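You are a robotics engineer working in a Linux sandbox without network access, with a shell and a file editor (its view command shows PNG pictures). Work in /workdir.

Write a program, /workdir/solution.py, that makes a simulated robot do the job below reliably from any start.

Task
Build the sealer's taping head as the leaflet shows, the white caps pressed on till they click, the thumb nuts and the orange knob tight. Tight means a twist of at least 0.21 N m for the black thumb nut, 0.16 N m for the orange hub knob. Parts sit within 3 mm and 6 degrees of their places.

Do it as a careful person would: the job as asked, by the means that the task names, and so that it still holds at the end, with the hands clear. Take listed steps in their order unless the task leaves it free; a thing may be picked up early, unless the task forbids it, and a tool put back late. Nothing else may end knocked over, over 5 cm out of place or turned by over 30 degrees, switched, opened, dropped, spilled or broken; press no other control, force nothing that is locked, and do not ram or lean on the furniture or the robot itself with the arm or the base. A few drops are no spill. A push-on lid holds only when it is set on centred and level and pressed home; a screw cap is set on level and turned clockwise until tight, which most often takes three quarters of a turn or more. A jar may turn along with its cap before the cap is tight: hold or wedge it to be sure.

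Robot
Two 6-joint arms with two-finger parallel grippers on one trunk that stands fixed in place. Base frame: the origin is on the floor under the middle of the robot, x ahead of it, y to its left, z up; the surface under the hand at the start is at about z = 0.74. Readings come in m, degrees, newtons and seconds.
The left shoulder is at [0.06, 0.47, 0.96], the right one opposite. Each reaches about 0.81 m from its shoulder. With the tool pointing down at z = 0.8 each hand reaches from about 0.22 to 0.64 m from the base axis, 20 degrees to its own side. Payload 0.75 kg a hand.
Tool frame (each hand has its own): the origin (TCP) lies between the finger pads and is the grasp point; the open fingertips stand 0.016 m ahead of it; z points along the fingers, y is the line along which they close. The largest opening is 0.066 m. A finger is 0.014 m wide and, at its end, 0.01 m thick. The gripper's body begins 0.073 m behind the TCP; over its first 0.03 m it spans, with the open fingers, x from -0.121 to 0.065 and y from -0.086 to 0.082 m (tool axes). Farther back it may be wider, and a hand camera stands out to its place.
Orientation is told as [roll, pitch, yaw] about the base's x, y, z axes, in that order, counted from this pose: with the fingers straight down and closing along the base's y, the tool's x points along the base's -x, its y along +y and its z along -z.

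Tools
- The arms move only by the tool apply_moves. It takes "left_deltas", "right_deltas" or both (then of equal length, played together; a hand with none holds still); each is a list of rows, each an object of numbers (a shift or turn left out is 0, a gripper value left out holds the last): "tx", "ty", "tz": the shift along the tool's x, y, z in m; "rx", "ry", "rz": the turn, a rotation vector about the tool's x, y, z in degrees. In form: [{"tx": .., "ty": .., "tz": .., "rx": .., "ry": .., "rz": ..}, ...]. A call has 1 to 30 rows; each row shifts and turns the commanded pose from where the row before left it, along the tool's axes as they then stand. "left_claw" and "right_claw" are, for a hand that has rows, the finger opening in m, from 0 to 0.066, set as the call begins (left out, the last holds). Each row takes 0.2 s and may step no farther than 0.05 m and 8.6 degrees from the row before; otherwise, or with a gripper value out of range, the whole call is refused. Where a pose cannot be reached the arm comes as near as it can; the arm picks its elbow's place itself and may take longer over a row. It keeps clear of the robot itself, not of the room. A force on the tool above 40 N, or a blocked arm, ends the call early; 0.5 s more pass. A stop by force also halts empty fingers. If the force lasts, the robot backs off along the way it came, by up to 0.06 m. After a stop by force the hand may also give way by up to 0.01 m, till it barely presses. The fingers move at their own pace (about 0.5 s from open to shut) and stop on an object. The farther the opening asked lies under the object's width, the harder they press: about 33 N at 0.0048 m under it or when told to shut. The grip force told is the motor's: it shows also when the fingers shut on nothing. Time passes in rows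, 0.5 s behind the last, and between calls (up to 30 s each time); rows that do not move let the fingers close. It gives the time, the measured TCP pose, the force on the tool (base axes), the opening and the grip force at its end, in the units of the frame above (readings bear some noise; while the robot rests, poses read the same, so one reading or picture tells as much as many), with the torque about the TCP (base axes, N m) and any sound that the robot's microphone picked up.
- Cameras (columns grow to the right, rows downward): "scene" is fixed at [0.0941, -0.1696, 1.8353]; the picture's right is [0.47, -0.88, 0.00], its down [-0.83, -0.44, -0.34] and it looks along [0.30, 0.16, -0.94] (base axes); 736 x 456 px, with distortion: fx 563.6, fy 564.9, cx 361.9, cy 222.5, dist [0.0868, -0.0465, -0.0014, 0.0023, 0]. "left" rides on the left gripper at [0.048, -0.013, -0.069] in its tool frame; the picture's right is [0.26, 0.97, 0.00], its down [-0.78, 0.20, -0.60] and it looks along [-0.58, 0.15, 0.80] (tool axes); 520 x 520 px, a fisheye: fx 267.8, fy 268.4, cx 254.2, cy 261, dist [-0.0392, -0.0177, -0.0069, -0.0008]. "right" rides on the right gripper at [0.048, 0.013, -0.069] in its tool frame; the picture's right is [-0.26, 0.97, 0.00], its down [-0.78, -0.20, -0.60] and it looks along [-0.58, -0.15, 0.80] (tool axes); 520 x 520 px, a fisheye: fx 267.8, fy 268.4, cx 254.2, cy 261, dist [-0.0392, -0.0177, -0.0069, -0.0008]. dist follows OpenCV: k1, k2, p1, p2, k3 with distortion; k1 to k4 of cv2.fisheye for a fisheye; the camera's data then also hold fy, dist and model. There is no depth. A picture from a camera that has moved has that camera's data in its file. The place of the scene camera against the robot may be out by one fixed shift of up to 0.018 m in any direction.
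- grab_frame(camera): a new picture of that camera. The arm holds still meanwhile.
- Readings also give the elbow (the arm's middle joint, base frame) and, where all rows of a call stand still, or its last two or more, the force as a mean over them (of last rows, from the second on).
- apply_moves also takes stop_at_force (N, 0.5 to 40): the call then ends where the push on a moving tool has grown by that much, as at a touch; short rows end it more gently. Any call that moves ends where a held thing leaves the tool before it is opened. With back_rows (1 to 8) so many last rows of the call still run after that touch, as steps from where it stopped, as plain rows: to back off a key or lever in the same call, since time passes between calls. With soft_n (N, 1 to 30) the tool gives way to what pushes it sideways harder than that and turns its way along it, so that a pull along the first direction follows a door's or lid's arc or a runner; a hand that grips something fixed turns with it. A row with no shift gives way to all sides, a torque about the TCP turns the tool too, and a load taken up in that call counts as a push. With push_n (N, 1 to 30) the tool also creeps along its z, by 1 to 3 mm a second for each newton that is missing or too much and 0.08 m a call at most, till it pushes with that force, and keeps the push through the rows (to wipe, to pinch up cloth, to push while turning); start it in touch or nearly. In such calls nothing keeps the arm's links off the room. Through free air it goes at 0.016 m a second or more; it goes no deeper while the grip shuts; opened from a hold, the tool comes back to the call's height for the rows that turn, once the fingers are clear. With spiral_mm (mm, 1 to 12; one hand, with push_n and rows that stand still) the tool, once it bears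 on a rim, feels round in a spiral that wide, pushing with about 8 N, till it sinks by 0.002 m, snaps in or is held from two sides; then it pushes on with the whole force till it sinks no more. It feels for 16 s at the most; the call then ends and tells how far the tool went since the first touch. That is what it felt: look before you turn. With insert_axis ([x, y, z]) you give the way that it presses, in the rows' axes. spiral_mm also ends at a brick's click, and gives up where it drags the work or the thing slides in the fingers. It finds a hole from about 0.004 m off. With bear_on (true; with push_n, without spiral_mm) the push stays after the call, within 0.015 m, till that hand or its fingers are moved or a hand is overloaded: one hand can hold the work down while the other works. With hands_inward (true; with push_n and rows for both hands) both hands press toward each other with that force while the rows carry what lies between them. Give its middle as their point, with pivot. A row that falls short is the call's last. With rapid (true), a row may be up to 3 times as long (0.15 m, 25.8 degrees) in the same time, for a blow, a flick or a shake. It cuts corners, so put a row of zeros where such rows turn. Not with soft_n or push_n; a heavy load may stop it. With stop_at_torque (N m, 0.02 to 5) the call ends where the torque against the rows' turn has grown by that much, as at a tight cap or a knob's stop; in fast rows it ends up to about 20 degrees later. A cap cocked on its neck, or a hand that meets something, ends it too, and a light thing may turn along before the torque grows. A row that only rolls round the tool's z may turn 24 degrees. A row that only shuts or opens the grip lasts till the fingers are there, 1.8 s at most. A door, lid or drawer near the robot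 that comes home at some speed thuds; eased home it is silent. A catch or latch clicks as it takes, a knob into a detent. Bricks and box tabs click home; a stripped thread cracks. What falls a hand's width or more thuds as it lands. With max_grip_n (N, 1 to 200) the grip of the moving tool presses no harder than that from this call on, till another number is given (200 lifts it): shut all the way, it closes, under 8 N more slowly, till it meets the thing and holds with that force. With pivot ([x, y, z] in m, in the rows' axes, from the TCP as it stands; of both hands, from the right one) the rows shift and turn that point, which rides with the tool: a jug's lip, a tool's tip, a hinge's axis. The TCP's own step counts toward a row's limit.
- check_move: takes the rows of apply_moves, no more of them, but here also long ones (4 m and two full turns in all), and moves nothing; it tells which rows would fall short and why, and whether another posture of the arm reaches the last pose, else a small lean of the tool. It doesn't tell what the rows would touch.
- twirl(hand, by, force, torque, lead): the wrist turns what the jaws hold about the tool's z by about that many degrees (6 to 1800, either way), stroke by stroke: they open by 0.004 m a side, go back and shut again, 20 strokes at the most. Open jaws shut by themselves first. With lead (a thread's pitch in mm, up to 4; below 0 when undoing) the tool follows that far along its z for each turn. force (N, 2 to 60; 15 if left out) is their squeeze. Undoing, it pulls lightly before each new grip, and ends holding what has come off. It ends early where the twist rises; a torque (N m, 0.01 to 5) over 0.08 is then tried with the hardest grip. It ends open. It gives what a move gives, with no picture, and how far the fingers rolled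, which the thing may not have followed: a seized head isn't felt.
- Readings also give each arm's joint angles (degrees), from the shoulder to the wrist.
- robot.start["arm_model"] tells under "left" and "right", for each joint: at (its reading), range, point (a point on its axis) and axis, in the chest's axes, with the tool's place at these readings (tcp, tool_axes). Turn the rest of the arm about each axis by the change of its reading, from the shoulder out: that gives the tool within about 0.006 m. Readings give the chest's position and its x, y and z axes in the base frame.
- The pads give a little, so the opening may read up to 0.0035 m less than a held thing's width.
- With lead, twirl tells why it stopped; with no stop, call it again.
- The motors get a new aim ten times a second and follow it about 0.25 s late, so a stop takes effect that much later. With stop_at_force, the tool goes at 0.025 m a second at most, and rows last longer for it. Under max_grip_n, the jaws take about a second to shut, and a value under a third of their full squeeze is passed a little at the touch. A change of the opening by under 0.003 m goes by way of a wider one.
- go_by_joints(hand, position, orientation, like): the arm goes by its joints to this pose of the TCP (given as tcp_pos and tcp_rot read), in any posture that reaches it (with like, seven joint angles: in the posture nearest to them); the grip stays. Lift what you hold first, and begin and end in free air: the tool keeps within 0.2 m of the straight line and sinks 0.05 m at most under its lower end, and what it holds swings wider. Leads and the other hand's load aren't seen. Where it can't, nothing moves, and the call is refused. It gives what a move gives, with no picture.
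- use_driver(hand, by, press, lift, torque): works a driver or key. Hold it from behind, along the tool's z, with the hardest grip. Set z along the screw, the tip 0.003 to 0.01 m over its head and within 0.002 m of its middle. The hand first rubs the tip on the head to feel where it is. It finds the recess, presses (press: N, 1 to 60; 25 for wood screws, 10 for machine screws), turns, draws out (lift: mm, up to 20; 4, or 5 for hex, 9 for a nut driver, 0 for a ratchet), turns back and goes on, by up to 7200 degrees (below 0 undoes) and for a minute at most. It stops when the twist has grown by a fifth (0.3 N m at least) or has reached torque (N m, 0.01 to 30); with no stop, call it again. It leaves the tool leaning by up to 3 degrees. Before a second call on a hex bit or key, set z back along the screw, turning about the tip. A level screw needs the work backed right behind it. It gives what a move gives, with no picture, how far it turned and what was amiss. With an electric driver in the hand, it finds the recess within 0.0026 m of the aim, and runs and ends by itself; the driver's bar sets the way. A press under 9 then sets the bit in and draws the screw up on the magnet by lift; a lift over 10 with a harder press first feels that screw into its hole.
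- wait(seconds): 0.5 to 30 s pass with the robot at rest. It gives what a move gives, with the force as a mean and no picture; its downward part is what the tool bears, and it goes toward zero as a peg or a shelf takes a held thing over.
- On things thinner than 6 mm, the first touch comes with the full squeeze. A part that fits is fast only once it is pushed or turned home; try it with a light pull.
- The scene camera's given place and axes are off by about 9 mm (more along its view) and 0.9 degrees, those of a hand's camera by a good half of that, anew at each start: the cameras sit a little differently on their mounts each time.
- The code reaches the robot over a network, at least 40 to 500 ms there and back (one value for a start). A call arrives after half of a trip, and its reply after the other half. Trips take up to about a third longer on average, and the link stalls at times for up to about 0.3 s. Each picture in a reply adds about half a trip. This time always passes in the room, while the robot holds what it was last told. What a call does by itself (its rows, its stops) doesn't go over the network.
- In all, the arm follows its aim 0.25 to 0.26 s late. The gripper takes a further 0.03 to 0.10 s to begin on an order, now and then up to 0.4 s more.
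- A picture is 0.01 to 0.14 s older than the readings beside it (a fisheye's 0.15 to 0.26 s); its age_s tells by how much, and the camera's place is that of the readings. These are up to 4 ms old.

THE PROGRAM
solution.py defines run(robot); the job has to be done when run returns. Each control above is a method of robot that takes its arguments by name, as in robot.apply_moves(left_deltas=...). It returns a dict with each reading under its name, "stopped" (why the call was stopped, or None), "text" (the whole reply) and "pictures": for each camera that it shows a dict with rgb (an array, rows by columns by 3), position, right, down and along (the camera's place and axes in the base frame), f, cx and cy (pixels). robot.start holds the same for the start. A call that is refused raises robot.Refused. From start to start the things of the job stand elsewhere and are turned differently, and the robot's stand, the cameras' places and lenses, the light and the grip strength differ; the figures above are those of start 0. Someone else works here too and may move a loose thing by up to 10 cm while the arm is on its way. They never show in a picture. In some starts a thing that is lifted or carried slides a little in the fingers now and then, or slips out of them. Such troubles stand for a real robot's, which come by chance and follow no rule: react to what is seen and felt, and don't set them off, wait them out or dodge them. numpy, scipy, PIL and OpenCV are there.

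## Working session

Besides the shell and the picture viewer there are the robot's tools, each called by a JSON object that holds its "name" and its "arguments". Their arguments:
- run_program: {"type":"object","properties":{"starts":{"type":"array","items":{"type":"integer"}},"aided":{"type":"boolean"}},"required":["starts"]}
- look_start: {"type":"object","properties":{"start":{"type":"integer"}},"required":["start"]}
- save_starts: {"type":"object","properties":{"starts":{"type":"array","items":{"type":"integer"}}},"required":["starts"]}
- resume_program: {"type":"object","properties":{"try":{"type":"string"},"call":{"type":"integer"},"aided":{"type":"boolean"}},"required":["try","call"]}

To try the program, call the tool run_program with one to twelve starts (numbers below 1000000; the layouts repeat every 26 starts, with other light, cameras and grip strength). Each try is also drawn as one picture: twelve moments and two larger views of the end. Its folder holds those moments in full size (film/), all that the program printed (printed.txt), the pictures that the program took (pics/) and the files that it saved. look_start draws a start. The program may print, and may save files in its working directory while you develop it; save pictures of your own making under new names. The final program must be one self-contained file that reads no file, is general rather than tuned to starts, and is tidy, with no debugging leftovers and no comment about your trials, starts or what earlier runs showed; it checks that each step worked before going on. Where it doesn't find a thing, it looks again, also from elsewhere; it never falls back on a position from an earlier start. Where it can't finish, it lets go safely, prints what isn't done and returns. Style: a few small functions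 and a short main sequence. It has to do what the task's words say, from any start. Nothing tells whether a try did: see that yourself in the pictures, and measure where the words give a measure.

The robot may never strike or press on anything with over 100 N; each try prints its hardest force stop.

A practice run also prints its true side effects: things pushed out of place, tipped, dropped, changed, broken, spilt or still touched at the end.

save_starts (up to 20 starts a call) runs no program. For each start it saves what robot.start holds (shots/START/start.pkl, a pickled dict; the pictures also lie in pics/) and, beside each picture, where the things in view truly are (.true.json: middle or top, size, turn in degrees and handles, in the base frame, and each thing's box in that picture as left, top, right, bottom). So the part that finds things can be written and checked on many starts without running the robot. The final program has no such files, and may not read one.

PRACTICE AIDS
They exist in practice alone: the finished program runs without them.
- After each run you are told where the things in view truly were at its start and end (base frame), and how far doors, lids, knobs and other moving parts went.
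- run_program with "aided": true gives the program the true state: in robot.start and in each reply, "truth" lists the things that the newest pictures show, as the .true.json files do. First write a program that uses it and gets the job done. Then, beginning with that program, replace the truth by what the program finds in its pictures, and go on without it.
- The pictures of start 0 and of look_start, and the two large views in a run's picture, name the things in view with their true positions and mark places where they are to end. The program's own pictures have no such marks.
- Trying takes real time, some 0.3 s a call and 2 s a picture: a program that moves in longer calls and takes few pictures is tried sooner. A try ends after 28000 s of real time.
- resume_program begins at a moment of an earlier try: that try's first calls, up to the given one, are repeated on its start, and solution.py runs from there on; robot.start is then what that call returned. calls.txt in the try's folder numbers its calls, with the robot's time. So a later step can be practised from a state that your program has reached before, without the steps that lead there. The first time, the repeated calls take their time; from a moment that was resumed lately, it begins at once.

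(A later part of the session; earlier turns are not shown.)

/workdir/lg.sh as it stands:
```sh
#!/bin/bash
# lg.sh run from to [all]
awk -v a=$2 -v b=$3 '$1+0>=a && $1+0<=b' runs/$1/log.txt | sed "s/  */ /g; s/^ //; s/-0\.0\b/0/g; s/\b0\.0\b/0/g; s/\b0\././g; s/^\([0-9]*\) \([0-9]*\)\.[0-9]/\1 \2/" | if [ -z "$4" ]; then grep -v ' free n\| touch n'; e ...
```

```bash
cd /workdir; W=170 ./lg.sh 012_start11 323 386 all; cd tmp; python3 sv.py 012_start11 1.0 250 252 259 338 340 360
```

```text
323 732 r free n4 to [255.0 -105.6 800.1] miss [-1.2 1.5 .1][.2 .2 0] F[.7 -.4 -6.5] T[.20 -.13 .06]
323 732 MOVE black roller(619 -596 764 t0L s0.79) right cost .1 open 66 tilt -5>-5 tcp [-1.0 1.7 31.8] final [289.4 -160.8 762.0]
324 734 r free n4 to [253.8 -104.1 864.5] miss [-.9 .5 -1.5][-.1 -.1 -.1] F[0 -1.8 -4.9] T[.25 -.12 .05]
326 742 r free n27 to [618.0 -593.8 876.1] miss [2.1 -.1 1.6][0 -.2 0] F[-13.0 2.6 -.2] T[-.07 -.14 .01]
327 742 fit black roller v327 moved [-.2 .3 -.1][.1 0 0] sup .68/195 at [618.8 -595.3 764.3] 
328 745 r free n4 to [617.8 -593.6 818.1] miss [1.9 -.6 5.6][-.1 -.5 .1] F[2.8 -.5 3.1] T[.08 .22 -.02]
329 745 fit black roller v329 moved [-.1 0 .1][.1 -.1 0] sup .64/195 at [618.7 -595.3 764.4] 
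330 746 r free n1 to [617.7 -593.6 818.2] miss [-.2 .5 -.6][.1 -.2 -.1] F[-6.3 2.0 1.5] T[-.14 -.23 .07]
331 748 r touch n3 to [617.6 -593.2 806.0] miss [-.6 -.3 1.3][0 .3 -.4] F[-.7 -.4 3.3] T[.08 .15 .02]
332 750 r touch n3 to [617.6 -593.3 794.4] miss [-.1 -.1 .5][-.1 0 0] F[0 -.3 2.3] T[.05 .24 -.04]
333 751 r touch n3 to [617.7 -593.4 782.8] miss [.4 0 .6][0 -.2 .1] F[3.8 -.5 3.5] T[.07 .24 -.03]
334 753 r touch n3 to [617.7 -593.6 771.2] miss [-1.6 -1.0 -3.2][.1 .4 0] F[-9.8 1.5 3.4] T[.12 .23 -.01]
335 754 r free n1 to [617.7 -593.6 771.2] miss [.4 -.5 -.9][-.2 0 0] F[9.2 -2.5 -4.1] T[.11 .22 -.01]
336 756 call right_claw=0 gap 45.9 grip 32.9 F[12.1 -3.0 .2] T[.08 .24 -.01] 
336 756 AIM_AT
338 764 r free n29 to [289.4 -160.8 846.4] miss [1.7 1.2 -.7][.1 -.3 .1] F[4.4 5.4 -4.5] T[.06 -.11 .07]
339 764 fit black roller v339 moved [-.9 -.7 -.8][.1 -.3 .3] sup .67/180 at [292.1 -160.1 871.5] 
339 764 cam v339 moved [-.7 -.3 -.2][.00 -.02 .03] sup .44/410
340 767 r free n3 to [289.4 -160.8 832.4] miss [-.1 -1.6 -.7][-.2 0 0] F[.6 2.5 3.3] T[-.20 .14 .01]
341 767 fit black roller v341 moved [0 0 0][0 0 0] sup .66/181 at [289.1 -162.0 856.7] 
341 767 cam v341 moved [-.1 .5 0][-.05 -.11 -.06] sup .46/403
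341 767 fit blue arm v341 moved [0 0 0][0 0 10.7] sup .13/16 at [325.0 -188.4 788.8] yaw 162.7
342 771 r free n11 to [283.3 -175.4 823.4] miss [-.3 .5 1.3][0 .4 .2] F[5.6 8.4 -2.7] T[-.08 .14 -.02]
343 772 r touch n2 to [283.3 -175.4 815.6] miss [.5 1.8 4.5][.5 -.2 .3] F[3.2 3.0 14.7] T[.10 .02 .04]
344 775 r touch n5 to [283.8 -173.6 807.6] miss [3.7 5.0 12.0][1.4 -.9 -.1] F[1.1 -1.8 20.7] T[.14 -.05 .01]
345 792 call push_n=8 spiral_mm=3 gap 46.2 grip 33.3 F[-5.3 -9.0 11.6] T[.33 -.30 .08] the right tool went since the first touch: [-.0005, .0003, .0004]
345 792 pressed to [286.7 -168.7 820.1]
346 794 r free n3 to [286.7 -168.7 845.1] miss [-.9 -.5 -4.4][-.5 .4 .8] F[-.2 .1 -7.7] T[.22 -.14 -.05]
346 794 AIM_AT
347 796 r free n5 to [283.3 -175.4 846.4] miss [1.0 2.3 -.4][.1 -.3 .4] F[5.6 7.4 -4.8] T[.23 -.08 .02]
348 796 fit black roller v348 moved [0 0 0][.1 -.1 0] sup .66/181 at [283.8 -172.8 871.2] 
348 796 cam v348 moved [-.7 -.4 0][.01 -.02 .03] sup .43/322
349 799 r free n3 to [283.3 -175.4 832.4] miss [-1.5 2.3 -4.3][-.2 .2 .6] F[.6 1.1 2.5] T[-.25 .12 .04]
350 799 fit black roller v350 moved [0 0 0][0 0 0] sup .67/181 at [281.2 -172.9 853.2] 
350 799 cam v350 moved [0 0 0][.04 -.05 -.02] sup .45/369
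350 799 fit blue arm v350 moved [0 0 0][0 0 0] sup .41/34 at [325.0 -188.4 788.8] yaw 162.7
351 801 r free n2 to [283.3 -175.4 823.4] miss [-.3 .4 -1.3][0 0 .3] F[1.1 1.1 3.1] T[-.21 .10 .06]
352 803 r touch n2 to [283.3 -175.4 815.6] miss [-.2 0 -1.7][-.1 0 .2] F[.9 2.0 2.1] T[-.20 .13 .06]
353 805 r touch n3 to [283.1 -175.5 807.6] miss [.3 0 -.5][0 -.1 .1] F[.8 1.3 3.2] T[-.21 .14 .01]
353 805 LOWER
354 806 r touch n4 to [283.4 -175.4 791.1] miss [.2 -.2 .5][0 0 .1] F[3.2 1.4 2.8] T[-.21 .12 .07]
355 808 r touch n4 to [283.6 -175.6 775.6] miss [.1 .1 -.7][-.1 0 0] F[2.0 1.9 3.2] T[-.25 .07 .05]
356 809 r touch n3 to [283.7 -175.6 761.0] miss [.7 1.7 2.5][.3 -.1 .2] F[.1 .6 9.0] T[-.10 -.02 .08]
357 811 CHECK_SEATED
358 813 r free n7 to [283.5 -174.2 867.0] miss [.4 -.7 -.8][0 .1 .1] F[-.2 -1.2 -5.3] T[.23 -.11 -.05]
360 815 cam v360 moved [-.2 -.2 -.1][-.02 -.02 .02] sup .47/625
360 815 fit black roller v360 moved [-.7 -.8 50.6][.7 -.7 0] sup .05/195 at [282.6 -174.1 837.6] 
360 815 RECOVER the black roller is not on its post
361 816 SEARCH_NEAR
362 820 r free n11 to [142.5 -243.9 920.0] miss [1.0 -.5 0][-.2 .1 0] F[4.3 7.5 -.4] T[.22 -.04 -.01]
364 824 r free n10 to [176.6 -132.0 920.0] miss [-2.6 2.5 -.7][0 -.1 .2] F[-1.5 -7.8 -.9] T[.24 -.02 .02]
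366 829 r free n14 to [258.5 -206.1 920.0] miss [-1.1 -.8 .6][.2 0 .2] F[2.6 3.4 -1.6] T[.15 -.03 -.07]
368 834 r free n14 to [352.5 -264.2 920.0] miss [-.3 -1.6 .5][0 0 .1] F[-7.6 -4.9 -1.1] T[.05 -.15 .00]
370 838 r free n10 to [254.4 -328.1 920.0] miss [2.9 -.8 -2.0][-.4 .1 .2] F[7.1 4.0 .9] T[-.11 .21 .02]
371 838 stock 1s 24 black roller(255 -210 764 t90L s0.49)
371 838 MOVE black roller(255 -210 764 t90L s0.49) right cost 3.3 open 66 tilt -25>65 tcp [.8 0 33.8] final [283.3 -175.4 762.0]
372 847 r free n24 to [246.7 -213.8 874.8] miss [-.8 -.1 -.9][-.6 0 0] F[-.4 .3 3.8] T[-.19 .05 -.14]
373 847 fit black roller v373 moved [-.5 -.1 -.2][0 0 -.2] sup .52/94 at [254.1 -210.1 763.3] 
374 849 r free n4 to [246.1 -213.9 816.6] miss [-1.0 -.4 0][.3 .1 -.3] F[1.6 .8 4.3] T[-.16 -.07 -.08]
375 849 fit black roller v375 moved [.1 0 -.3][0 0 .2] sup .41/92 at [254.2 -210.1 763.0] 
376 851 r touch n3 to [245.4 -214.2 803.0] miss [-.7 -.1 -1.3][0 .2 .1] F[-.6 1.0 3.0] T[-.14 -.08 -.13]
377 852 call gap 65.8 grip .1 F[.1 .8 3.0] T[-.21 -.10 -.13] right hand out of reach, approached as far as the arm can: row 1 (row 1: the arm would meet the robot's body;
377 852 r touch n3 to [245.7 -214.1 789.4] miss [-1.0 -.3 12.2][0 .2 .1] F[.1 .8 3.0] T[-.21 -.10 -.13]
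377 852 RECOVER something is in the way of the fingers at the black roller
378 853 SEARCH_NEAR
379 855 r free n3 to [244.6 -214.6 844.5] miss [-1.2 .9 12.7][.2 0 .1] F[.5 -1.1 -6.6] T[.20 -.01 .10]
381 864 r free n34 to [148.1 -168.3 920.0] miss [.1 .2 13.1][.3 -.2 .4] F[1.6 1.2 -4.8] T[-.07 -.05 .05]
383 869 r free n14 to [230.2 -242.1 920.0] miss [.2 -1.6 -.3][-.4 .1 -.2] F[4.4 7.2 .3] T[-.14 .17 -.04]
385 874 r free n14 to [324.3 -299.9 920.0] miss [.9 2.2 -.4][-.2 .3 .1] F[-6.0 -3.3 -2.1] T[.10 -.22 -.03]
386 874 stock 0s 24 
386 874 MOVE black roller(254 -210 763 t90L s0.49) right cost 3.2 open 66 tilt -25>65 tcp [-.8 0 33.8] final [283.3 -175.4 762.0]Traceback (most recent call last):
  File "/workdir/tmp/sv.py", line 25, in <module>
    v,sc,th=state(run,int(a.rstrip('r'))); im=overlay(v,[] if a[-1]=='r' else th,sc,k,False).copy(); cv2.putText(im,a,(5,20),0,.6,(255,255,0),2); ims.append(im)
            ~~~~~^^^^^^^^^^^^^^^^^^^^^^^^
  File "/workdir/tmp/sv.py", line 19, in state
    if not S: return vload(run,n),[],[]
                     ~~~~~^^^^^^^
  File "/workdir/tmp/sv.py", line 8, in vload
    d=pickle.load(open(f'/workdir/runs/{run}/v{n:04d}.pkl','rb')); p=dict(d['pic']); p['rgb']=cv2.imdecode(p['rgb'],1); v=View(p,d['gain']); v.T=d['T']; v.n=n; v.q=d['q']; v.mount=d['mount']; v.gap=d['gap']; v.side=d['side']
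                  ~~~~^^^^^^^^^^^^^^^^^^^^^^^^^^^^^^^^^^^^^^^^^^
FileNotFoundError: [Errno 2] No such file or directory: '/workdir/runs/012_start11/v0250.pkl'
```

```bash
cd /workdir; grep -h "out of reach\|would meet" runs/012_*/log.txt | sed 's/.*hand out of/out of/' | cut -c1-400 | sort | uniq -c | sort -rn | head -5; grep -c "would meet" runs/012_*/log.txt; cd tmp; python3 sv.py 012_start11 1.0 246 248 283 339 341 360
```

```text
      5 out of reach, approached as far as the arm can: row 1 (row 1: the arm would meet the robot's body; short by 0.004 m and 0.0 degrees)
      4 out of reach, approached as far as the arm can: row 1 (row 1: the arm would meet the robot's body; short by 0.008 m and 1.0 degrees)
      3 out of reach, approached as far as the arm can: row 1 (row 1: the arm would meet the robot's body; short by 0.005 m and 0.0 degrees)
      2 out of reach, approached as far as the arm can: row 1, 2 (row 1: the arm would meet the robot's body; short by 0.0 m and 0.0 degrees)
      2 out of reach, approached as far as the arm can: row 1 (row 1: the arm would meet the robot's body; short by 0.009 m and 1.0 degrees)
runs/012_start0/log.txt:0
runs/012_start1/log.txt:0
runs/012_start11/log.txt:6
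runs/012_start14/log.txt:3
runs/012_start16/log.txt:20
runs/012_start2/log.txt:0
runs/012_start4/log.txt:3
runs/012_start9/log.txt:0
```

View /workdir/tmp/m0.png

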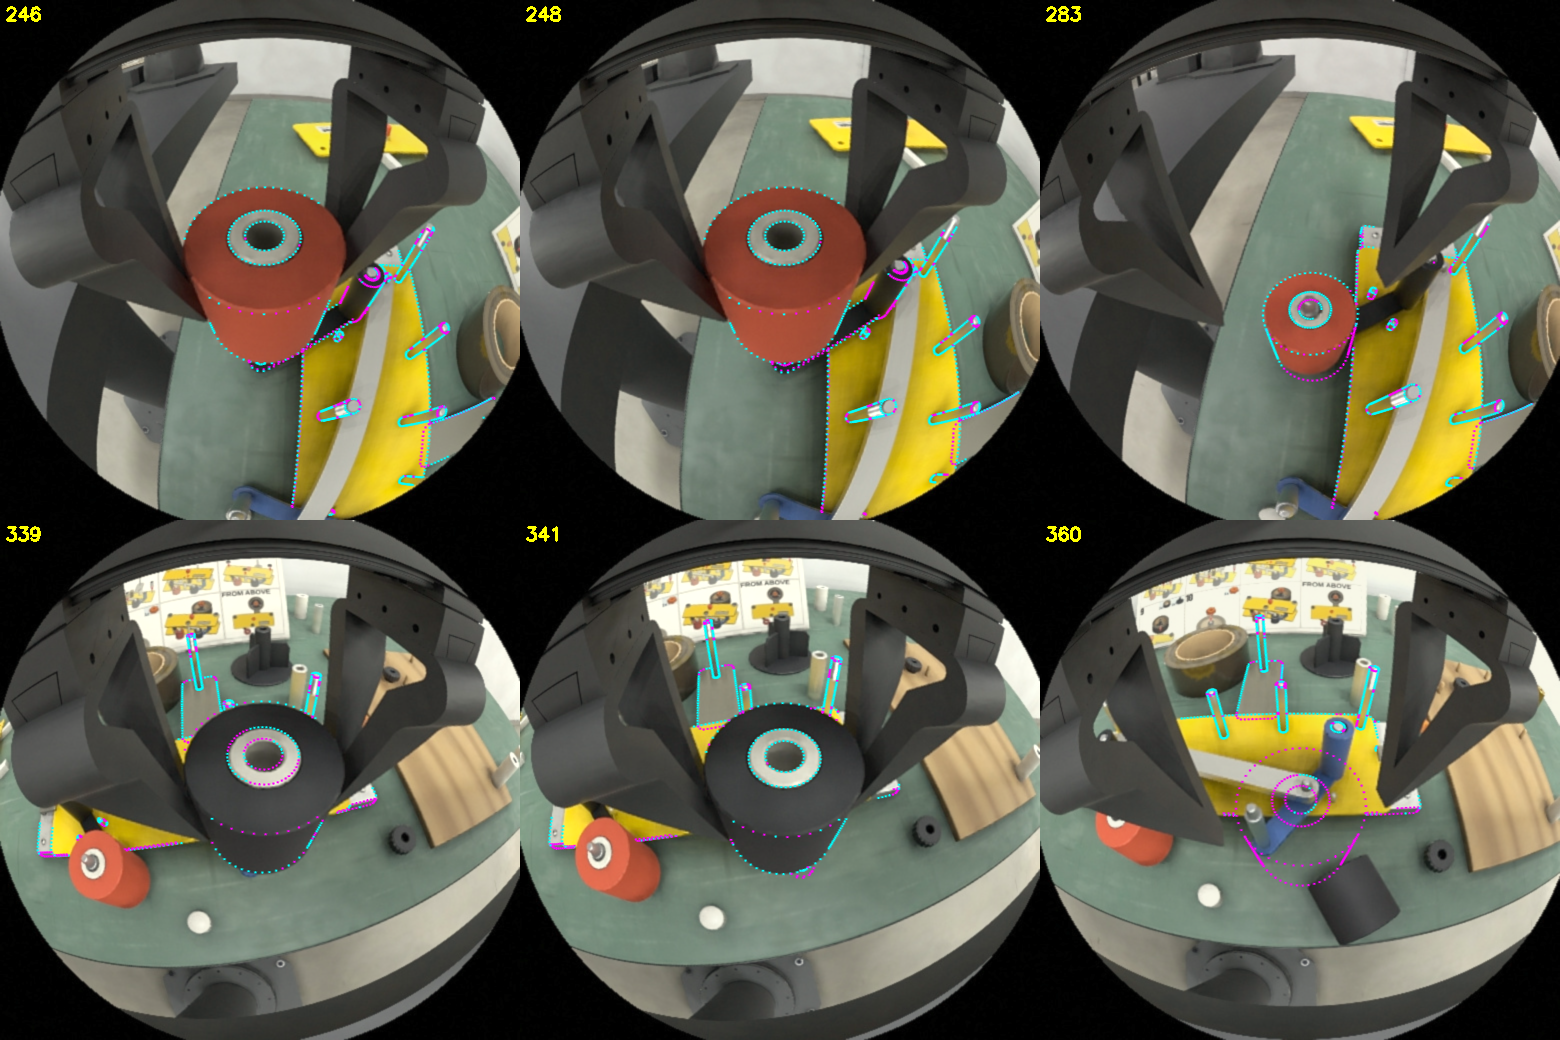

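```bash
cd /workdir; for r in 4 14 16; do echo == $r; grep -A1 "would meet" runs/012_start$r/log.txt | grep -v "^--" | sed 's/call .*row 1/ /; s/F\[.*//' | cut -c1-120 | head -14; done; grep -h "MOVE\|SEATED\|RECOVER\|UNFIN" runs/012_start16/log.txt | sed 's/  */ /g' | cut -c1-150 | tail -42
```

```text
== 4
 350  969.9    : the arm would meet the robot's body; short by 0.015 m and 0.0 degrees)
 350  969.9    l free n48 to [314.0 -80.0 765.0] miss [8.7 0.5 47.8][-0.2 -0.3 0.6] 
 352  971.4    : the arm would meet the robot's body; short by 0.005 m and 0.0 degrees)
 352  971.4    l touch n3 to [321.1 -79.2 803.9] miss [1.1 0.7 9.5][0.3 0.2 0.0] 
 353  974.0   call  gap 26.1 grip 33.3 
 353  974.0    l touch n25 to [322.2 -78.5 739.0] miss [-0.9 1.6 72.9][0.5 0.3 -0.0] 
== 14
 135  335.2   call push_n=8 spiral_mm=3 gap 14.1 grip 33.5 
 135  335.2   . []
 136  337.0   call  gap 14.1 grip 33.2 
 136  337.0    r touch n4 to [341.4 12.5 759.3] miss [0.5 -0.2 5.3][-0.4 -0.2 0.3] 
 137  338.1   call  gap 14.1 grip 32.7 
 137  338.1    r touch n2 to [341.9 12.3 755.0] miss [0.4 -0.1 8.4][-0.1 -0.1 0.0] 
== 16
 472 1198.0   call  gap 26.0 grip 28.7 
 472 1198.0    r free n3 to [341.1 11.8 830.7] miss [-1.2 2.3 8.5][0.3 0.4 0.8] 
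 473 1198.8    : the arm would meet the robot's body; short by 0.009 m and 1.0 degrees)
 473 1198.8    r free n1 to [341.1 11.8 830.7] miss [-1.3 2.2 8.1][0.2 0.4 0.7] 
 474 1199.6    : the arm would meet the robot's body; short by 0.008 m and 1.0 degrees)
 474 1199.6    r free n1 to [341.1 11.8 830.7] miss [-1.5 2.0 7.8][0.1 0.3 0.7] 
 475 1200.3    : the arm would meet the robot's body; short by 0.008 m and 1.0 degrees)
 475 1200.3    r free n1 to [341.1 11.8 830.7] miss [-1.6 1.8 7.6][0.1 0.3 0.7] 
 476 1201.1    : the arm would meet the robot's body; short by 0.004 m and 0.0 degrees)
 476 1201.1    r touch n2 to [341.1 11.8 829.7] miss [-1.7 1.6 8.3][0.1 0.3 0.6] 
 478 1216.3    : the arm would meet the robot's body; short by 0.0 m and 0.0 degrees)
 478 1216.3   pressed to [332.7 14.8 832.5]
 485 1227.7    : the arm would meet the robot's body; short by 0.006 m and 2.0 degrees)
 485 1227.7    r free n2 to [341.1 11.8 830.7] miss [-0.4 -3.8 9.7][-3.0 3.7 0.1] 
 63 146.7 MOVE tube(463 -118 770 t0L s0.53) right cost 2.0 open 34 tilt 40>40 tcp [0.6 -2.2 51.9] final [418.4 133.7 756.0]
 88 219.7 CHECK_SEATED
 91 223.6 SEATED tube [0.3 0.1 0.4][1.0 -0.6 -45.0] lifted 0.5 sup 0.48
 91 223.6 MOVE tube(551 -185 770 t0L s0.50) right cost 0.0 open 34 tilt -5>-5 tcp [-2.0 0.0 41.8] final [417.8 -134.3 756.0]
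 117 270.9 CHECK_SEATED
 120 274.9 SEATED tube [-0.3 -0.3 0.8][0.3 -0.4 -135.3] lifted 0.8 sup 0.54
 120 274.9 MOVE tube(387 -206 758 t90L s0.41) right cost 3.2 open 34 tilt -25>65 tcp [-10.9 0.0 53.3] final [341.1 11.8 756.0]
 145 319.1 CHECK_SEATED
 148 323.1 SEATED tube [-0.2 -0.7 0.1][-0.0 -0.6 -0.0] lifted 0.2 sup 0.54
 148 323.1 MOVE cover(405 497 769 t7 s0.56) left cost 0.0 open 40 tilt 2>-5 tcp [8.1 0.5 23.8] final [380.1 -0.3 816.0]
 172 370.5 CHECK_SEATED
 175 374.5 SEATED cover [-0.6 0.3 0.7][0.1 0.3 0.1] lifted 1.4 sup 0.61
 175 374.5 MOVE nut(578 -279 758 t0L s0.55) right cost 2.5 open 45 tilt 10>10 tcp [-1.1 1.1 19.9] via [266.0 0.0 740.0]
 192 428.0 MOVE nut(266 -0 748 t0L s0.32) left cost 0.3 open 45 tilt 10>10 tcp [-1.1 1.1 19.9] final [418.4 133.7 820.0]
 315 741.2 CHECK_SEATED
 318 745.2 SEATED nut [-0.2 -0.3 0.4][0.5 -0.3 -0.8] lifted 0.5 sup 0.25
 318 745.2 MOVE nut(403 -338 758 t0L s0.55) right cost 0.2 open 45 tilt 0>0 tcp [0.0 0.0 20.0] final [417.8 -134.3 820.0]
 455 1153.3 CHECK_SEATED
 458 1157.3 SEATED nut [0.3 0.2 -0.9][-0.2 0.1 -15.0] lifted -0.9 sup 0.25
 458 1157.3 MOVE nut(563 -449 753 t90L s0.38) right cost 5.4 open 34 tilt 40>-50 tcp [9.2 0.0 18.7] final [341.1 11.8 820.0]
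 509 1288.0 RECOVER the fingers missed the nut
 522 1317.0 MOVE_AWAY link(382 311 761 t0L s0.46)
 522 1317.0 MOVE_AWAY link(382 311 761 t0L s0.46)
 522 1317.0 MOVE_AWAY link(382 311 761 t0L s0.46)
 522 1317.0 MOVE_AWAY link(382 311 761 t0L s0.46)
 522 1317.0 MOVE_AWAY link(382 311 761 t0L s0.46)
 522 1317.0 MOVE_AWAY link(382 311 761 t0L s0.46)
 522 1317.0 MOVE_AWAY link(382 311 761 t0L s0.46)
 522 1317.0 UNFINISHED the nut could not be fitted
```

```bash
cd /workdir; grep -h "MOVE\|SEATED\|RECOVER\|UNFIN" runs/012_start0/log.txt | sed 's/  */ /g' | cut -c1-140 | grep -v CHECK | tail -45
```

```text
 63 151.8 MOVE tube(345 -102 770 t0L s0.49) left cost 0.5 open 34 tilt 20>20 tcp [0.9 -1.6 42.7] final [467.5 183.1 756.0]
 95 237.5 SEATED tube [-0.4 -0.5 1.4][-0.1 -0.3 59.6] lifted 1.4 sup 0.54
 95 237.5 MOVE tube(363 -151 770 t0L s0.50) right cost 0.0 open 34 tilt -0>0 tcp [1.0 1.7 42.0] final [467.0 -84.9 756.0]
 126 300.2 SEATED tube [-0.2 -0.3 0.4][-0.2 -1.4 -165.0] lifted 0.5 sup 0.39
 126 300.2 MOVE tube(493 -259 780 t0L s0.48) right cost 0.4 open 34 tilt 20>20 tcp [1.6 -0.9 42.7] final [390.3 61.3 756.0]
 151 354.4 SEATED tube [-0.3 0.3 1.8][0.0 -0.8 90.4] lifted 1.9 sup 0.50
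 151 354.4 MOVE cover(520 486 773 t0L s0.61) left cost 0.0 open 40 tilt 0>0 tcp [8.1 0.5 24.0] final [429.3 49.2 816.0]
 175 404.9 SEATED cover [1.2 -0.6 0.4][0.0 0.4 -0.1] lifted 0.9 sup 0.70
 175 404.9 MOVE nut(323 -55 748 t0L s0.49) left cost 0.3 open 45 tilt 10>10 tcp [-1.4 0.8 19.9] final [467.5 183.1 820.0]
 299 719.5 SEATED nut [-0.4 0.6 -0.6][-0.6 -0.1 50.3] lifted -0.5 sup 0.23
 299 719.5 MOVE nut(566 -190 758 t0L s0.60) right cost 0.2 open 45 tilt 5>5 tcp [-0.7 -0.4 20.0] final [467.0 -84.9 820.0]
 335 832.7 RECOVER stopped in row 6 (right hand): the held thing left the tool; the commanded pose is now the measured one
 346 858.9 MOVE nut(447 -158 754 t90L s0.36) right cost 6.8 open 34 tilt 35>-35 tcp [9.8 0.0 15.9] via [345.7 -142.7 745.0]
 364 915.6 MOVE nut(348 -145 748 t0L s0.36) right cost 0.2 open 45 tilt 5>5 tcp [-0.2 0.8 20.0] final [467.0 -84.9 820.0]
 403 1021.3 RECOVER stopped in row 3 (right hand): the force on the tool passed its limit at 41 N (the readings are from after the stop); th
 410 1038.8 MOVE nut(322 -75 748 t0L s0.15) right cost 0.2 open 45 tilt 5>5 tcp [-0.6 0.6 20.0] final [467.0 -84.9 820.0]
 412 1051.9 RECOVER the nut is not where it was
 423 1075.6 MOVE nut(338 -66 749 t25 s0.34) right cost 3.1 open 39 tilt 17>20 tcp [3.4 -3.4 26.2] final [467.0 -84.9 820.0]
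 432 1104.1 RECOVER something is in the way of the fingers at the nut
 443 1128.1 MOVE nut(335 -66 749 t0L s0.35) right cost 0.2 open 45 tilt 5>5 tcp [-0.8 0.2 20.0] final [467.0 -84.9 820.0]
 447 1149.5 RECOVER the nut is not where it was
 458 1173.3 MOVE nut(343 -76 748 t0L s0.61) right cost 0.5 open 45 tilt 5>5 tcp [-1.0 -0.3 23.0] final [467.0 -84.9 820.0]
 467 1201.4 RECOVER something is in the way of the fingers at the nut
 479 1226.7 MOVE nut(343 -76 749 t0L s0.61) right cost 0.5 open 45 tilt 5>5 tcp [-0.8 -0.2 20.0] final [467.0 -84.9 820.0]
 491 1262.9 RECOVER stopped in row 28 (right hand): the held thing left the tool; the commanded pose is now the measured one
 502 1288.1 UNFINISHED the nut could not be fitted
 502 1288.1 MOVE_AWAY cap(603 25 746 t0L s0.44)
 502 1288.1 MOVE_AWAY cap(603 25 746 t0L s0.44)
 502 1288.1 MOVE_AWAY cap(603 25 746 t0L s0.44)
 502 1288.1 MOVE_AWAY cap(603 25 746 t0L s0.44)
 502 1288.1 MOVE_AWAY cap(603 25 746 t0L s0.44)
 502 1288.1 MOVE_AWAY cap(603 25 746 t0L s0.44)
 502 1288.1 MOVE_AWAY cap(603 25 746 t0L s0.44)
 502 1288.1 MOVE_AWAY cap(603 25 746 t0L s0.44)
 502 1288.1 UNFINISHED the nut could not be fitted
 502 1288.1 MOVE_AWAY cap(603 25 746 t0L s0.44)
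 502 1288.1 MOVE_AWAY cap(603 25 746 t0L s0.44)
 502 1288.1 MOVE_AWAY cap(603 25 746 t0L s0.44)
 502 1288.1 MOVE_AWAY cap(603 25 746 t0L s0.44)
 502 1288.1 MOVE hub(602 -57 772 t0L s0.39) right cost 2.1 open 40 tilt 35>35 tcp [-4.0 2.3 66.2] final [564.2 18.9 756.0]
 511 1334.5 RECOVER something is in the way of the fingers at the hub
 523 1360.0 MOVE hub(602 -57 773 t0L s0.39) right cost 2.4 open 40 tilt 35>35 tcp [-4.0 2.3 66.2] final [564.2 18.9 756.0]
 552 1408.3 SEATED hub [-0.8 -0.1 0.8][-0.5 -0.3 77.4] lifted 1.2 sup 0.30
```

```bash
cd /workdir; W=180 ./lg.sh 012_start0 299 403 all | head -130
```

```text
299 719 cam v299 moved [.3 -.3 .3][-.11 -.17 -.27] sup .50/234 .77/70
299 719 fit nut v299 moved [.2 .7 -.6][-.6 .2 0] sup .23/102 at [467.0 183.8 827.2] 
299 719 SEATED nut [-.4 .6 -.6][-.6 -.1 50.3] lifted -.5 sup .23
299 719 MOVE nut(566 -190 758 t0L s0.60) right cost .2 open 45 tilt 5>5 tcp [-.7 -.4 20.0] final [467.0 -84.9 820.0]
300 738 l free n21 to [300.0 560.0 1020.0] miss [-2.5 .5 .9][.4 -.4 .3] F[9.7 3.2 2.6] T[.11 -.07 .04]
301 744 r free n23 to [565.0 -190.5 853.1] miss [-2.7 1.5 -6.2][.3 .6 0] F[-14.3 -7.3 .4] T[-.16 .15 .04]
302 744 fit nut v302 moved [.3 .2 -.1][0 0 0] sup .48/102 at [566.0 -189.9 758.1] 
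303 747 r free n3 to [565.3 -190.2 795.0] miss [-.1 -1.7 -4.1][-.3 .8 -.4] F[1.3 1.5 3.4] T[-.10 .30 -.07]
304 747 fit nut v304 moved [.2 .1 -.3][0 0 0] sup .40/102 at [566.2 -189.8 757.8] 
305 749 r free n1 to [565.5 -190.2 794.7] miss [-2.4 -1.7 -6.2][-.2 .3 .5] F[18.7 9.4 -2.9] T[-.12 .28 -.05]
306 750 r free n1 to [565.5 -190.2 794.7] miss [.9 .7 1.3][0 -.2 0] F[-3.7 -2.3 -4.1] T[.07 -.02 -.02]
307 752 r touch n3 to [566.0 -189.8 782.9] miss [-.1 1.1 1.7][-.1 0 0] F[3.6 1.6 3.4] T[-.08 .23 .04]
308 753 r touch n3 to [565.5 -190.2 769.9] miss [-1.4 .6 0][-.1 0 0] F[.8 1.3 2.2] T[-.11 .21 -.03]
309 755 r free n1 to [565.5 -190.2 769.9] miss [.7 -.8 .4][.2 0 0] F[3.9 2.2 1.4] T[-.06 .24 -.02]
310 757 call right_claw=0 gap 26.3 grip 33.2 F[-11.6 -6.0 2.1] T[.15 -.21 -.01] 
310 757 AIM_AT
312 764 r free n24 to [467.0 -84.9 853.7] miss [.9 .1 2.9][0 -.2 0] F[8.4 6.9 -1.6] T[-.15 .04 .01]
313 764 fit nut v313 moved [-.3 -.2 -1.4][.1 9.9 0] sup .20/112 at [468.6 -86.3 865.7] 
313 764 cam v313 moved [0 0 .3][-.12 -.08 .07] sup .43/392 .49/284
314 768 r free n11 to [467.0 -84.9 839.7] miss [1.4 0 1.8][0 -.3 -.1] F[13.7 11.9 -.4] T[-.20 .16 .02]
315 768 fit nut v315 moved [.3 .1 -.6][-.1 -1.3 0] sup .18/109 at [469.1 -86.4 849.8] 
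315 768 cam v315 moved [0 0 .1][-.03 .03 -.02] sup .39/441 .43/286
316 771 r free n3 to [467.0 -84.9 830.7] miss [.8 -.5 .3][.1 -.1 0] F[4.8 1.8 6.1] T[-.15 .18 .07]
317 772 r free n1 to [467.0 -84.9 830.7] miss [.8 -.5 .1][-.2 -.3 0] F[-14.8 -12.2 1.2] T[.07 -.21 -.05]
318 774 r free n1 to [467.0 -84.9 830.7] miss [.8 -.4 0][0 -.2 .4] F[-5.5 -6.1 2.1] T[-.10 -.15 -.03]
319 775 r touch n1 to [467.0 -84.9 829.7] miss [.9 -.1 .4][0 -.2 0] F[4.4 1.1 3.8] T[-.17 .20 .13]
320 777 r touch n3 to [467.9 -85.0 821.7] miss [.5 .3 7.9][.4 -.1 -.3] F[6.2 1.3 17.8] T[-.44 .35 .12]
321 794 call push_n=8 spiral_mm=3 gap 26.3 grip 32.8 F[6.1 5.4 16.9] T[-.27 .37 .16] the right tool went since the first touch: [.0001, -.0005, 0]
321 794 pressed to [468.7 -85.2 829.6]
322 796 r free n3 to [468.7 -85.2 854.6] miss [2.4 -3.2 -8.9][-.7 -.2 1.0] F[-2.9 -1.5 -5.7] T[.19 -.15 -.06]
322 796 AIM_AT
323 799 r free n5 to [467.0 -84.9 853.7] miss [1.1 -3.3 -7.4][-.3 .3 -.4] F[-12.1 -10.8 -1.1] T[.14 -.16 -.06]
324 799 fit nut v324 moved [-3.3 0 1.2][0 .9 0] sup .24/116 at [466.8 -86.3 853.7] 
324 799 cam v324 moved [-.1 -.2 .6][-.11 -.07 .06] sup .40/443 .46/292
325 801 r free n2 to [467.0 -84.9 839.7] miss [2.7 -3.3 -4.1][-.5 .1 -.5] F[-2.8 -2.1 1.5] T[-.09 .00 -.01]
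326 801 fit nut v326 moved [-.1 0 .3][0 -.4 0] sup .26/116 at [470.2 -89.0 843.0] 
326 801 cam v326 moved [0 0 -.4][-.04 .05 .00] sup .38/388 .42/277
327 803 r free n2 to [467.0 -84.9 830.7] miss [1.3 -.8 1.3][0 .1 -.2] F[4.0 1.7 3.4] T[-.16 .16 .05]
328 805 r free n1 to [467.0 -84.9 830.7] miss [.1 .8 -1.8][0 -.1 0] F[5.4 3.5 4.7] T[-.20 .35 .06]
329 807 r free n1 to [467.0 -84.9 830.7] miss [-.3 -1.2 .5][.1 .3 -.1] F[-2.0 -.8 -5.2] T[.12 -.19 -.08]
330 808 r free n1 to [467.0 -84.9 830.7] miss [3.7 1.3 3.4][.5 -1.0 -.1] F[9.4 7.0 -3.1] T[-.07 .22 .06]
331 810 r touch n2 to [467.0 -84.9 829.7] miss [.1 0 -.5][.3 -.2 -.5] F[9.3 8.4 2.6] T[-.02 -.25 -.04]
332 811 r touch n3 to [467.2 -84.9 821.7] miss [.4 .3 7.0][.1 -.2 .1] F[6.6 1.5 15.6] T[-.37 .40 .08]
333 828 call push_n=8 spiral_mm=4 gap 26.2 grip 32.5 F[12.5 13.4 10.5] T[-.32 .34 .00] the right tool went since the first touch: [-.0003, -.0001, -.0028]
333 828 pressed to [467.3 -84.8 826.2]
334 830 r free n3 to [467.3 -84.8 851.2] miss [.3 -2.8 -17.6][-1.2 .2 -.3] F[6.6 10.4 -26.6] T[.27 -.45 -.24]
334 830 AIM_AT
335 832 call gap 0 grip 24.1 F[3.2 2.5 .7] T[-.17 .16 .07] stopped in row 6 (right hand): the held thing left the tool
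335 832 . []
335 832 RECOVER stopped in row 6 (right hand): the held thing left the tool; the commanded pose is now the measured one
336 834 SEARCH_NEAR
337 840 r free n24 to [316.3 -136.0 920.0] miss [-1.8 .1 -6.0][.1 .6 -.2] F[8.3 8.9 -1.3] T[.00 .04 -.02]
339 845 r free n10 to [369.6 -31.8 920.0] miss [.2 0 -2.9][-.1 .2 -.2] F[-8.8 -12.9 -2.3] T[.21 -.05 .05]
341 849 r free n14 to [437.2 -119.2 920.0] miss [.5 -.8 -2.3][-.3 .1 -.3] F[9.4 9.5 -1.7] T[.18 -.17 -.03]
343 854 r free n14 to [519.5 -192.9 920.0] miss [1.3 .1 -1.4][.1 -.1 0] F[-8.9 -4.6 .7] T[-.13 .19 -.05]
345 858 r free n10 to [411.7 -238.5 920.0] miss [-.9 -.1 -1.5][-.3 .2 -.1] F[9.2 5.1 -.6] T[-.02 .13 -.02]
346 858 stock 2s 24 nut(578 30 746 t178 s0.26)
346 858 MOVE nut(447 -158 754 t90L s0.36) right cost 6.8 open 34 tilt 35>-35 tcp [9.8 0 15.9] via [345.7 -142.7 745.0]
347 886 r free n12 to [445.4 -165.5 855.8] miss [-1.8 -.8 -1.5][-.2 .2 0] F[2.2 2.4 3.9] T[-.03 .18 .18]
348 886 fit nut v348 moved [.2 .8 -.2][0 0 0] sup .40/126 at [447.5 -157.0 753.5] 
349 889 r free n4 to [445.6 -164.8 797.6] miss [.2 -2.2 -.9][-.1 .3 .1] F[.1 0 4.1] T[.03 .21 .16]
350 889 fit nut v350 moved [-.2 -.3 .7][0 0 .5] sup .38/108 at [447.3 -157.3 754.2] 
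351 891 r free n1 to [445.5 -165.1 798.3] miss [2.4 -.9 .8][0 -.5 -.4] F[-.9 -1.1 -3.8] T[.05 .19 .18]
352 892 r free n1 to [445.5 -165.1 798.3] miss [1.2 0 1.6][0 -.2 -.2] F[.3 .7 -5.3] T[-.10 -.22 -.12]
353 894 r touch n3 to [446.3 -165.1 788.0] miss [.3 -.5 -1.2][-.3 -.2 .2] F[-6.5 -4.1 3.0] T[.15 .21 .13]
354 896 r touch n3 to [445.9 -165.1 776.0] miss [1.4 -.1 0][-.1 -.4 0] F[-5.8 -2.8 4.7] T[-.12 -.18 -.03]
355 897 r touch n3 to [445.5 -165.1 764.1] miss [-.6 .3 -.2][0 .1 0] F[-7.0 -3.7 5.0] T[.06 .18 .15]
356 899 call right_claw=0 gap 26.4 grip 32.8 F[-7.8 -4.6 3.5] T[.06 .05 .01] 
356 899 PUT_DOWN
358 906 r free n25 to [345.7 -142.7 770.0] miss [-.2 3.2 .9][.4 .1 .3] F[-2.8 -6.1 2.9] T[-.20 .04 -.14]
359 906 fit nut v359 moved [-1.8 -.3 .7][0 0 -.5] sup .36/96 at [347.5 -141.0 777.0] 
360 908 r touch n2 to [345.2 -140.7 760.2] miss [-.1 .2 1.1][.1 0 -.1] F[.1 4.3 3.3] T[-.16 .03 -.14]
361 910 r touch n3 to [345.7 -142.7 751.0] miss [-.2 .5 0][.2 0 .2] F[0 3.3 3.1] T[-.21 .03 -.14]
362 912 r touch n3 to [345.5 -142.2 744.0] miss [.4 -1.9 0][-.3 .3 0] F[-4.2 -6.8 3.9] T[-.25 -.01 -.16]
364 915 r free n4 to [343.8 -142.6 803.1] miss [-.9 1.5 -.1][.5 .3 -.1] F[4.4 7.8 -5.5] T[.23 .00 .17]
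364 915 MOVE nut(348 -145 748 t0L s0.36) right cost .2 open 45 tilt 5>5 tcp [-.2 .8 20.0] final [467.0 -84.9 820.0]
365 931 r free n19 to [348.1 -146.1 842.7] miss [.5 -1.4 1.6][0 -.1 -.1] F[5.8 6.8 -2.2] T[-.13 .07 .06]
366 931 fit nut v366 moved [-4.5 .8 .2][0 0 0] sup .45/102 at [343.8 -144.6 748.0] 
367 933 r free n4 to [343.6 -145.3 784.9] miss [.7 -.6 .6][-.1 -.2 .1] F[2.2 1.4 3.5] T[-.16 .22 -.02]
368 933 fit nut v368 moved [0 .1 0][0 0 0] sup .34/102 at [343.8 -144.5 748.0] 
369 935 r touch n3 to [343.9 -145.6 772.8] miss [.5 -.2 1.0][-.1 -.1 0] F[2.0 1.4 4.0] T[-.19 .17 .03]
370 937 r touch n3 to [343.6 -145.2 760.1] miss [.5 .8 .2][.1 -.2 -.1] F[1.3 2.3 4.3] T[-.22 .13 .00]
371 939 call right_claw=0 gap 26.8 grip 33.0 F[1.2 .2 5.5] T[-.16 .24 -.04] 
371 939 AIM_AT
372 944 r free n18 to [467.0 -84.9 853.7] miss [-19.3 9.1 -8.9][-.4 2.4 1.0] F[-25.3 -12.4 -2.5] T[.17 .00 -.06]
373 944 fit nut v373 moved [-1.0 -.1 -.6][-.1 -.5 .1] sup .21/102 at [448.1 -76.1 853.3] 
373 944 cam v373 moved [-.2 .2 0][-.07 -.01 .07] sup .40/383 .51/249
374 947 r free n5 to [467.0 -84.9 839.7] miss [5.3 -2.4 4.4][.2 -.8 .1] F[1.1 9.4 7.8] T[.00 .41 -.01]
375 947 fit nut v375 moved [-.1 -.1 0][-.1 .3 .1] sup .11/101 at [472.4 -88.4 852.0] 
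375 947 cam v375 moved [-.5 .2 .7][-.10 -.33 -.02] sup .39/363 .51/275
376 949 r free n3 to [467.0 -84.9 830.7] miss [6.0 -1.8 13.8][.2 -1.2 -.3] F[1.3 8.7 18.3] T[-.29 .44 -.01]
377 951 r free n2 to [467.0 -84.9 830.7] miss [6.8 -1.6 13.8][.9 -1.0 -.3] F[-1.3 1.6 23.1] T[-.20 .44 .02]
378 953 r free n2 to [467.0 -84.9 830.7] miss [7.1 -1.3 13.5][1.0 -1.1 -1.1] F[-4.3 -1.7 29.0] T[-.11 .46 .03]
379 954 r free n2 to [467.0 -84.9 830.7] miss [7.1 -.6 12.1][1.2 -1.2 -.6] F[-15.0 -12.1 32.2] T[.11 -.07 -.03]
380 956 r touch n2 to [470.6 -85.2 836.2] miss [3.4 -.5 6.1][.4 -.5 -.3] F[-13.4 -11.2 32.2] T[.26 -.03 .01]
381 957 call gap 26.4 grip 30.9 F[-5.4 -4.3 2.3] T[.01 -.13 -.03] stopped in row 4 (right hand): the force on the tool passed its limit at 45 N
381 957 . ['stops so far: 1, the hardest at 45 N']
381 957 r touch n7 to [474.0 -85.7 821.7] miss [-.2 .1 21.1][.1 -.1 .1] F[-5.4 -4.3 2.3] T[.01 -.13 -.03]
382 971 call push_n=8 spiral_mm=3 gap 26.4 grip 30.9 F[10.3 3.7 14.8] T[-.60 .39 .05] the right tool went since the first touch: [-.0062, .0094, .0005]
382 971 pressed to [469.1 -75.4 843.2]
383 973 r free n3 to [469.1 -75.4 868.2] miss [-1.9 6.9 3.4][.8 -.4 .4] F[-2.5 -2.2 -6.8] T[.22 -.11 -.01]
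383 973 AIM_AT
384 976 r free n5 to [467.0 -84.9 853.7] miss [-8.2 -1.2 -6.4][-.1 1.5 -.1] F[-7.4 -6.1 .1] T[.11 -.21 -.07]
385 976 fit nut v385 moved [-1.0 -.1 -.1][0 1.1 0] sup .09/102 at [458.9 -86.5 855.6] 
385 976 cam v385 moved [0 0 .3][-.20 -.05 .04] sup .39/389 .47/292
386 979 r free n3 to [467.0 -84.9 839.7] miss [.2 3.9 2.8][.8 -.2 -.1] F[-15.0 -10.3 1.7] T[-.19 .18 -.01]
387 979 fit nut v387 moved [-.1 -.1 .3][0 .2 .1] sup .09/102 at [467.8 -82.0 850.2] 
387 979 cam v387 moved [-.2 -.2 .4][.01 -.04 .05] sup .39/385 .49/278
388 981 r free n3 to [467.0 -84.9 830.7] miss [2.2 5.4 11.9][1.4 -1.0 -.2] F[.6 2.0 15.6] T[-.49 .44 .07]
389 983 r free n2 to [467.0 -84.9 830.7] miss [2.0 5.2 11.9][1.2 -.8 -.2] F[-8.8 -5.8 12.7] T[.11 .05 -.06]
390 984 r free n2 to [467.0 -84.9 830.7] miss [2.3 5.3 11.7][1.2 -.9 -.1] F[-.6 1.4 22.0] T[-.31 .45 .01]
391 986 r free n2 to [467.0 -84.9 830.7] miss [2.5 5.2 11.6][1.3 -1.0 -.1] F[2.2 4.4 28.3] T[-.49 .78 .01]
392 988 r touch n3 to [467.0 -84.9 829.7] miss [2.4 5.1 12.5][1.3 -1.0 -.1] F[-2.6 2.6 26.9] T[-.06 .18 -.06]
393 990 call gap 26.3 grip 30.5 F[-5.5 -3.5 4.4] T[-.04 -.07 -.01] stopped in row 7 (right hand): the force on the tool passed its limit at 45 N
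393 990 . ['stops so far: 2, the hardest at 45 N']
393 990 r touch n7 to [469.4 -79.8 821.7] miss [-.2 .2 21.3][.4 .3 0] F[-5.5 -3.5 4.4] T[-.04 -.07 -.01]
394 1007 call push_n=8 spiral_mm=4 gap 26.3 grip 30.5 F[9.9 9.8 11.3] T[-.08 .14 -.01] the right tool went since the first touch: [-.0031, -.0071, -.0006]
394 1007 pressed to [467.4 -85.6 842.4]
395 1009 r free n3 to [467.4 -85.6 867.4] miss [7.8 -.2 17.1][.5 -1.7 .3] F[-1.4 -2.0 -6.6] T[.18 -.15 .00]
395 1009 AIM_AT
396 1012 r free n6 to [467.0 -84.9 853.7] miss [-4.4 -.1 -11.7][-.7 .6 .3] F[-12.5 -11.2 .1] T[.16 -.18 .00]
397 1012 fit nut v397 moved [-.1 -.1 .4][0 .4 0] sup .10/102 at [462.9 -85.8 849.6] 
397 1012 cam v397 moved [.2 -.3 .4][-.17 -.02 .06] sup .41/373 .50/286
398 1014 r free n2 to [467.0 -84.9 839.7] miss [-3.7 0 1.7][.5 .6 .1] F[5.0 9.8 19.0] T[-.18 .13 .10]
399 1014 fit nut v399 moved [-.2 0 .3][0 .4 0] sup .10/102 at [463.8 -86.1 849.2] 
399 1014 cam v399 moved [-.6 .2 .4][-.05 -.03 .03] sup .39/380 .50/285
400 1017 r free n3 to [467.0 -84.9 830.7] miss [13.5 .2 11.9][1.5 -2.0 -.7] F[-11.1 -9.2 9.3] T[-.29 .46 .03]
401 1018 r free n2 to [467.0 -84.9 830.7] miss [4.3 -1.2 11.1][1.0 -1.6 -.7] F[19.6 13.7 25.7] T[.11 -.24 .00]
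402 1020 r free n1 to [467.0 -84.9 830.7] miss [4.2 -.6 10.7][.1 -.5 0] F[-16.6 -18.5 21.6] T[-.04 .03 -.01]
403 1021 call gap 26.2 grip 30.3 F[-13.6 -11.4 -1.2] T[.14 -.17 -.05] stopped in row 3 (right hand): the force on the tool passed its limit at 41 N
```

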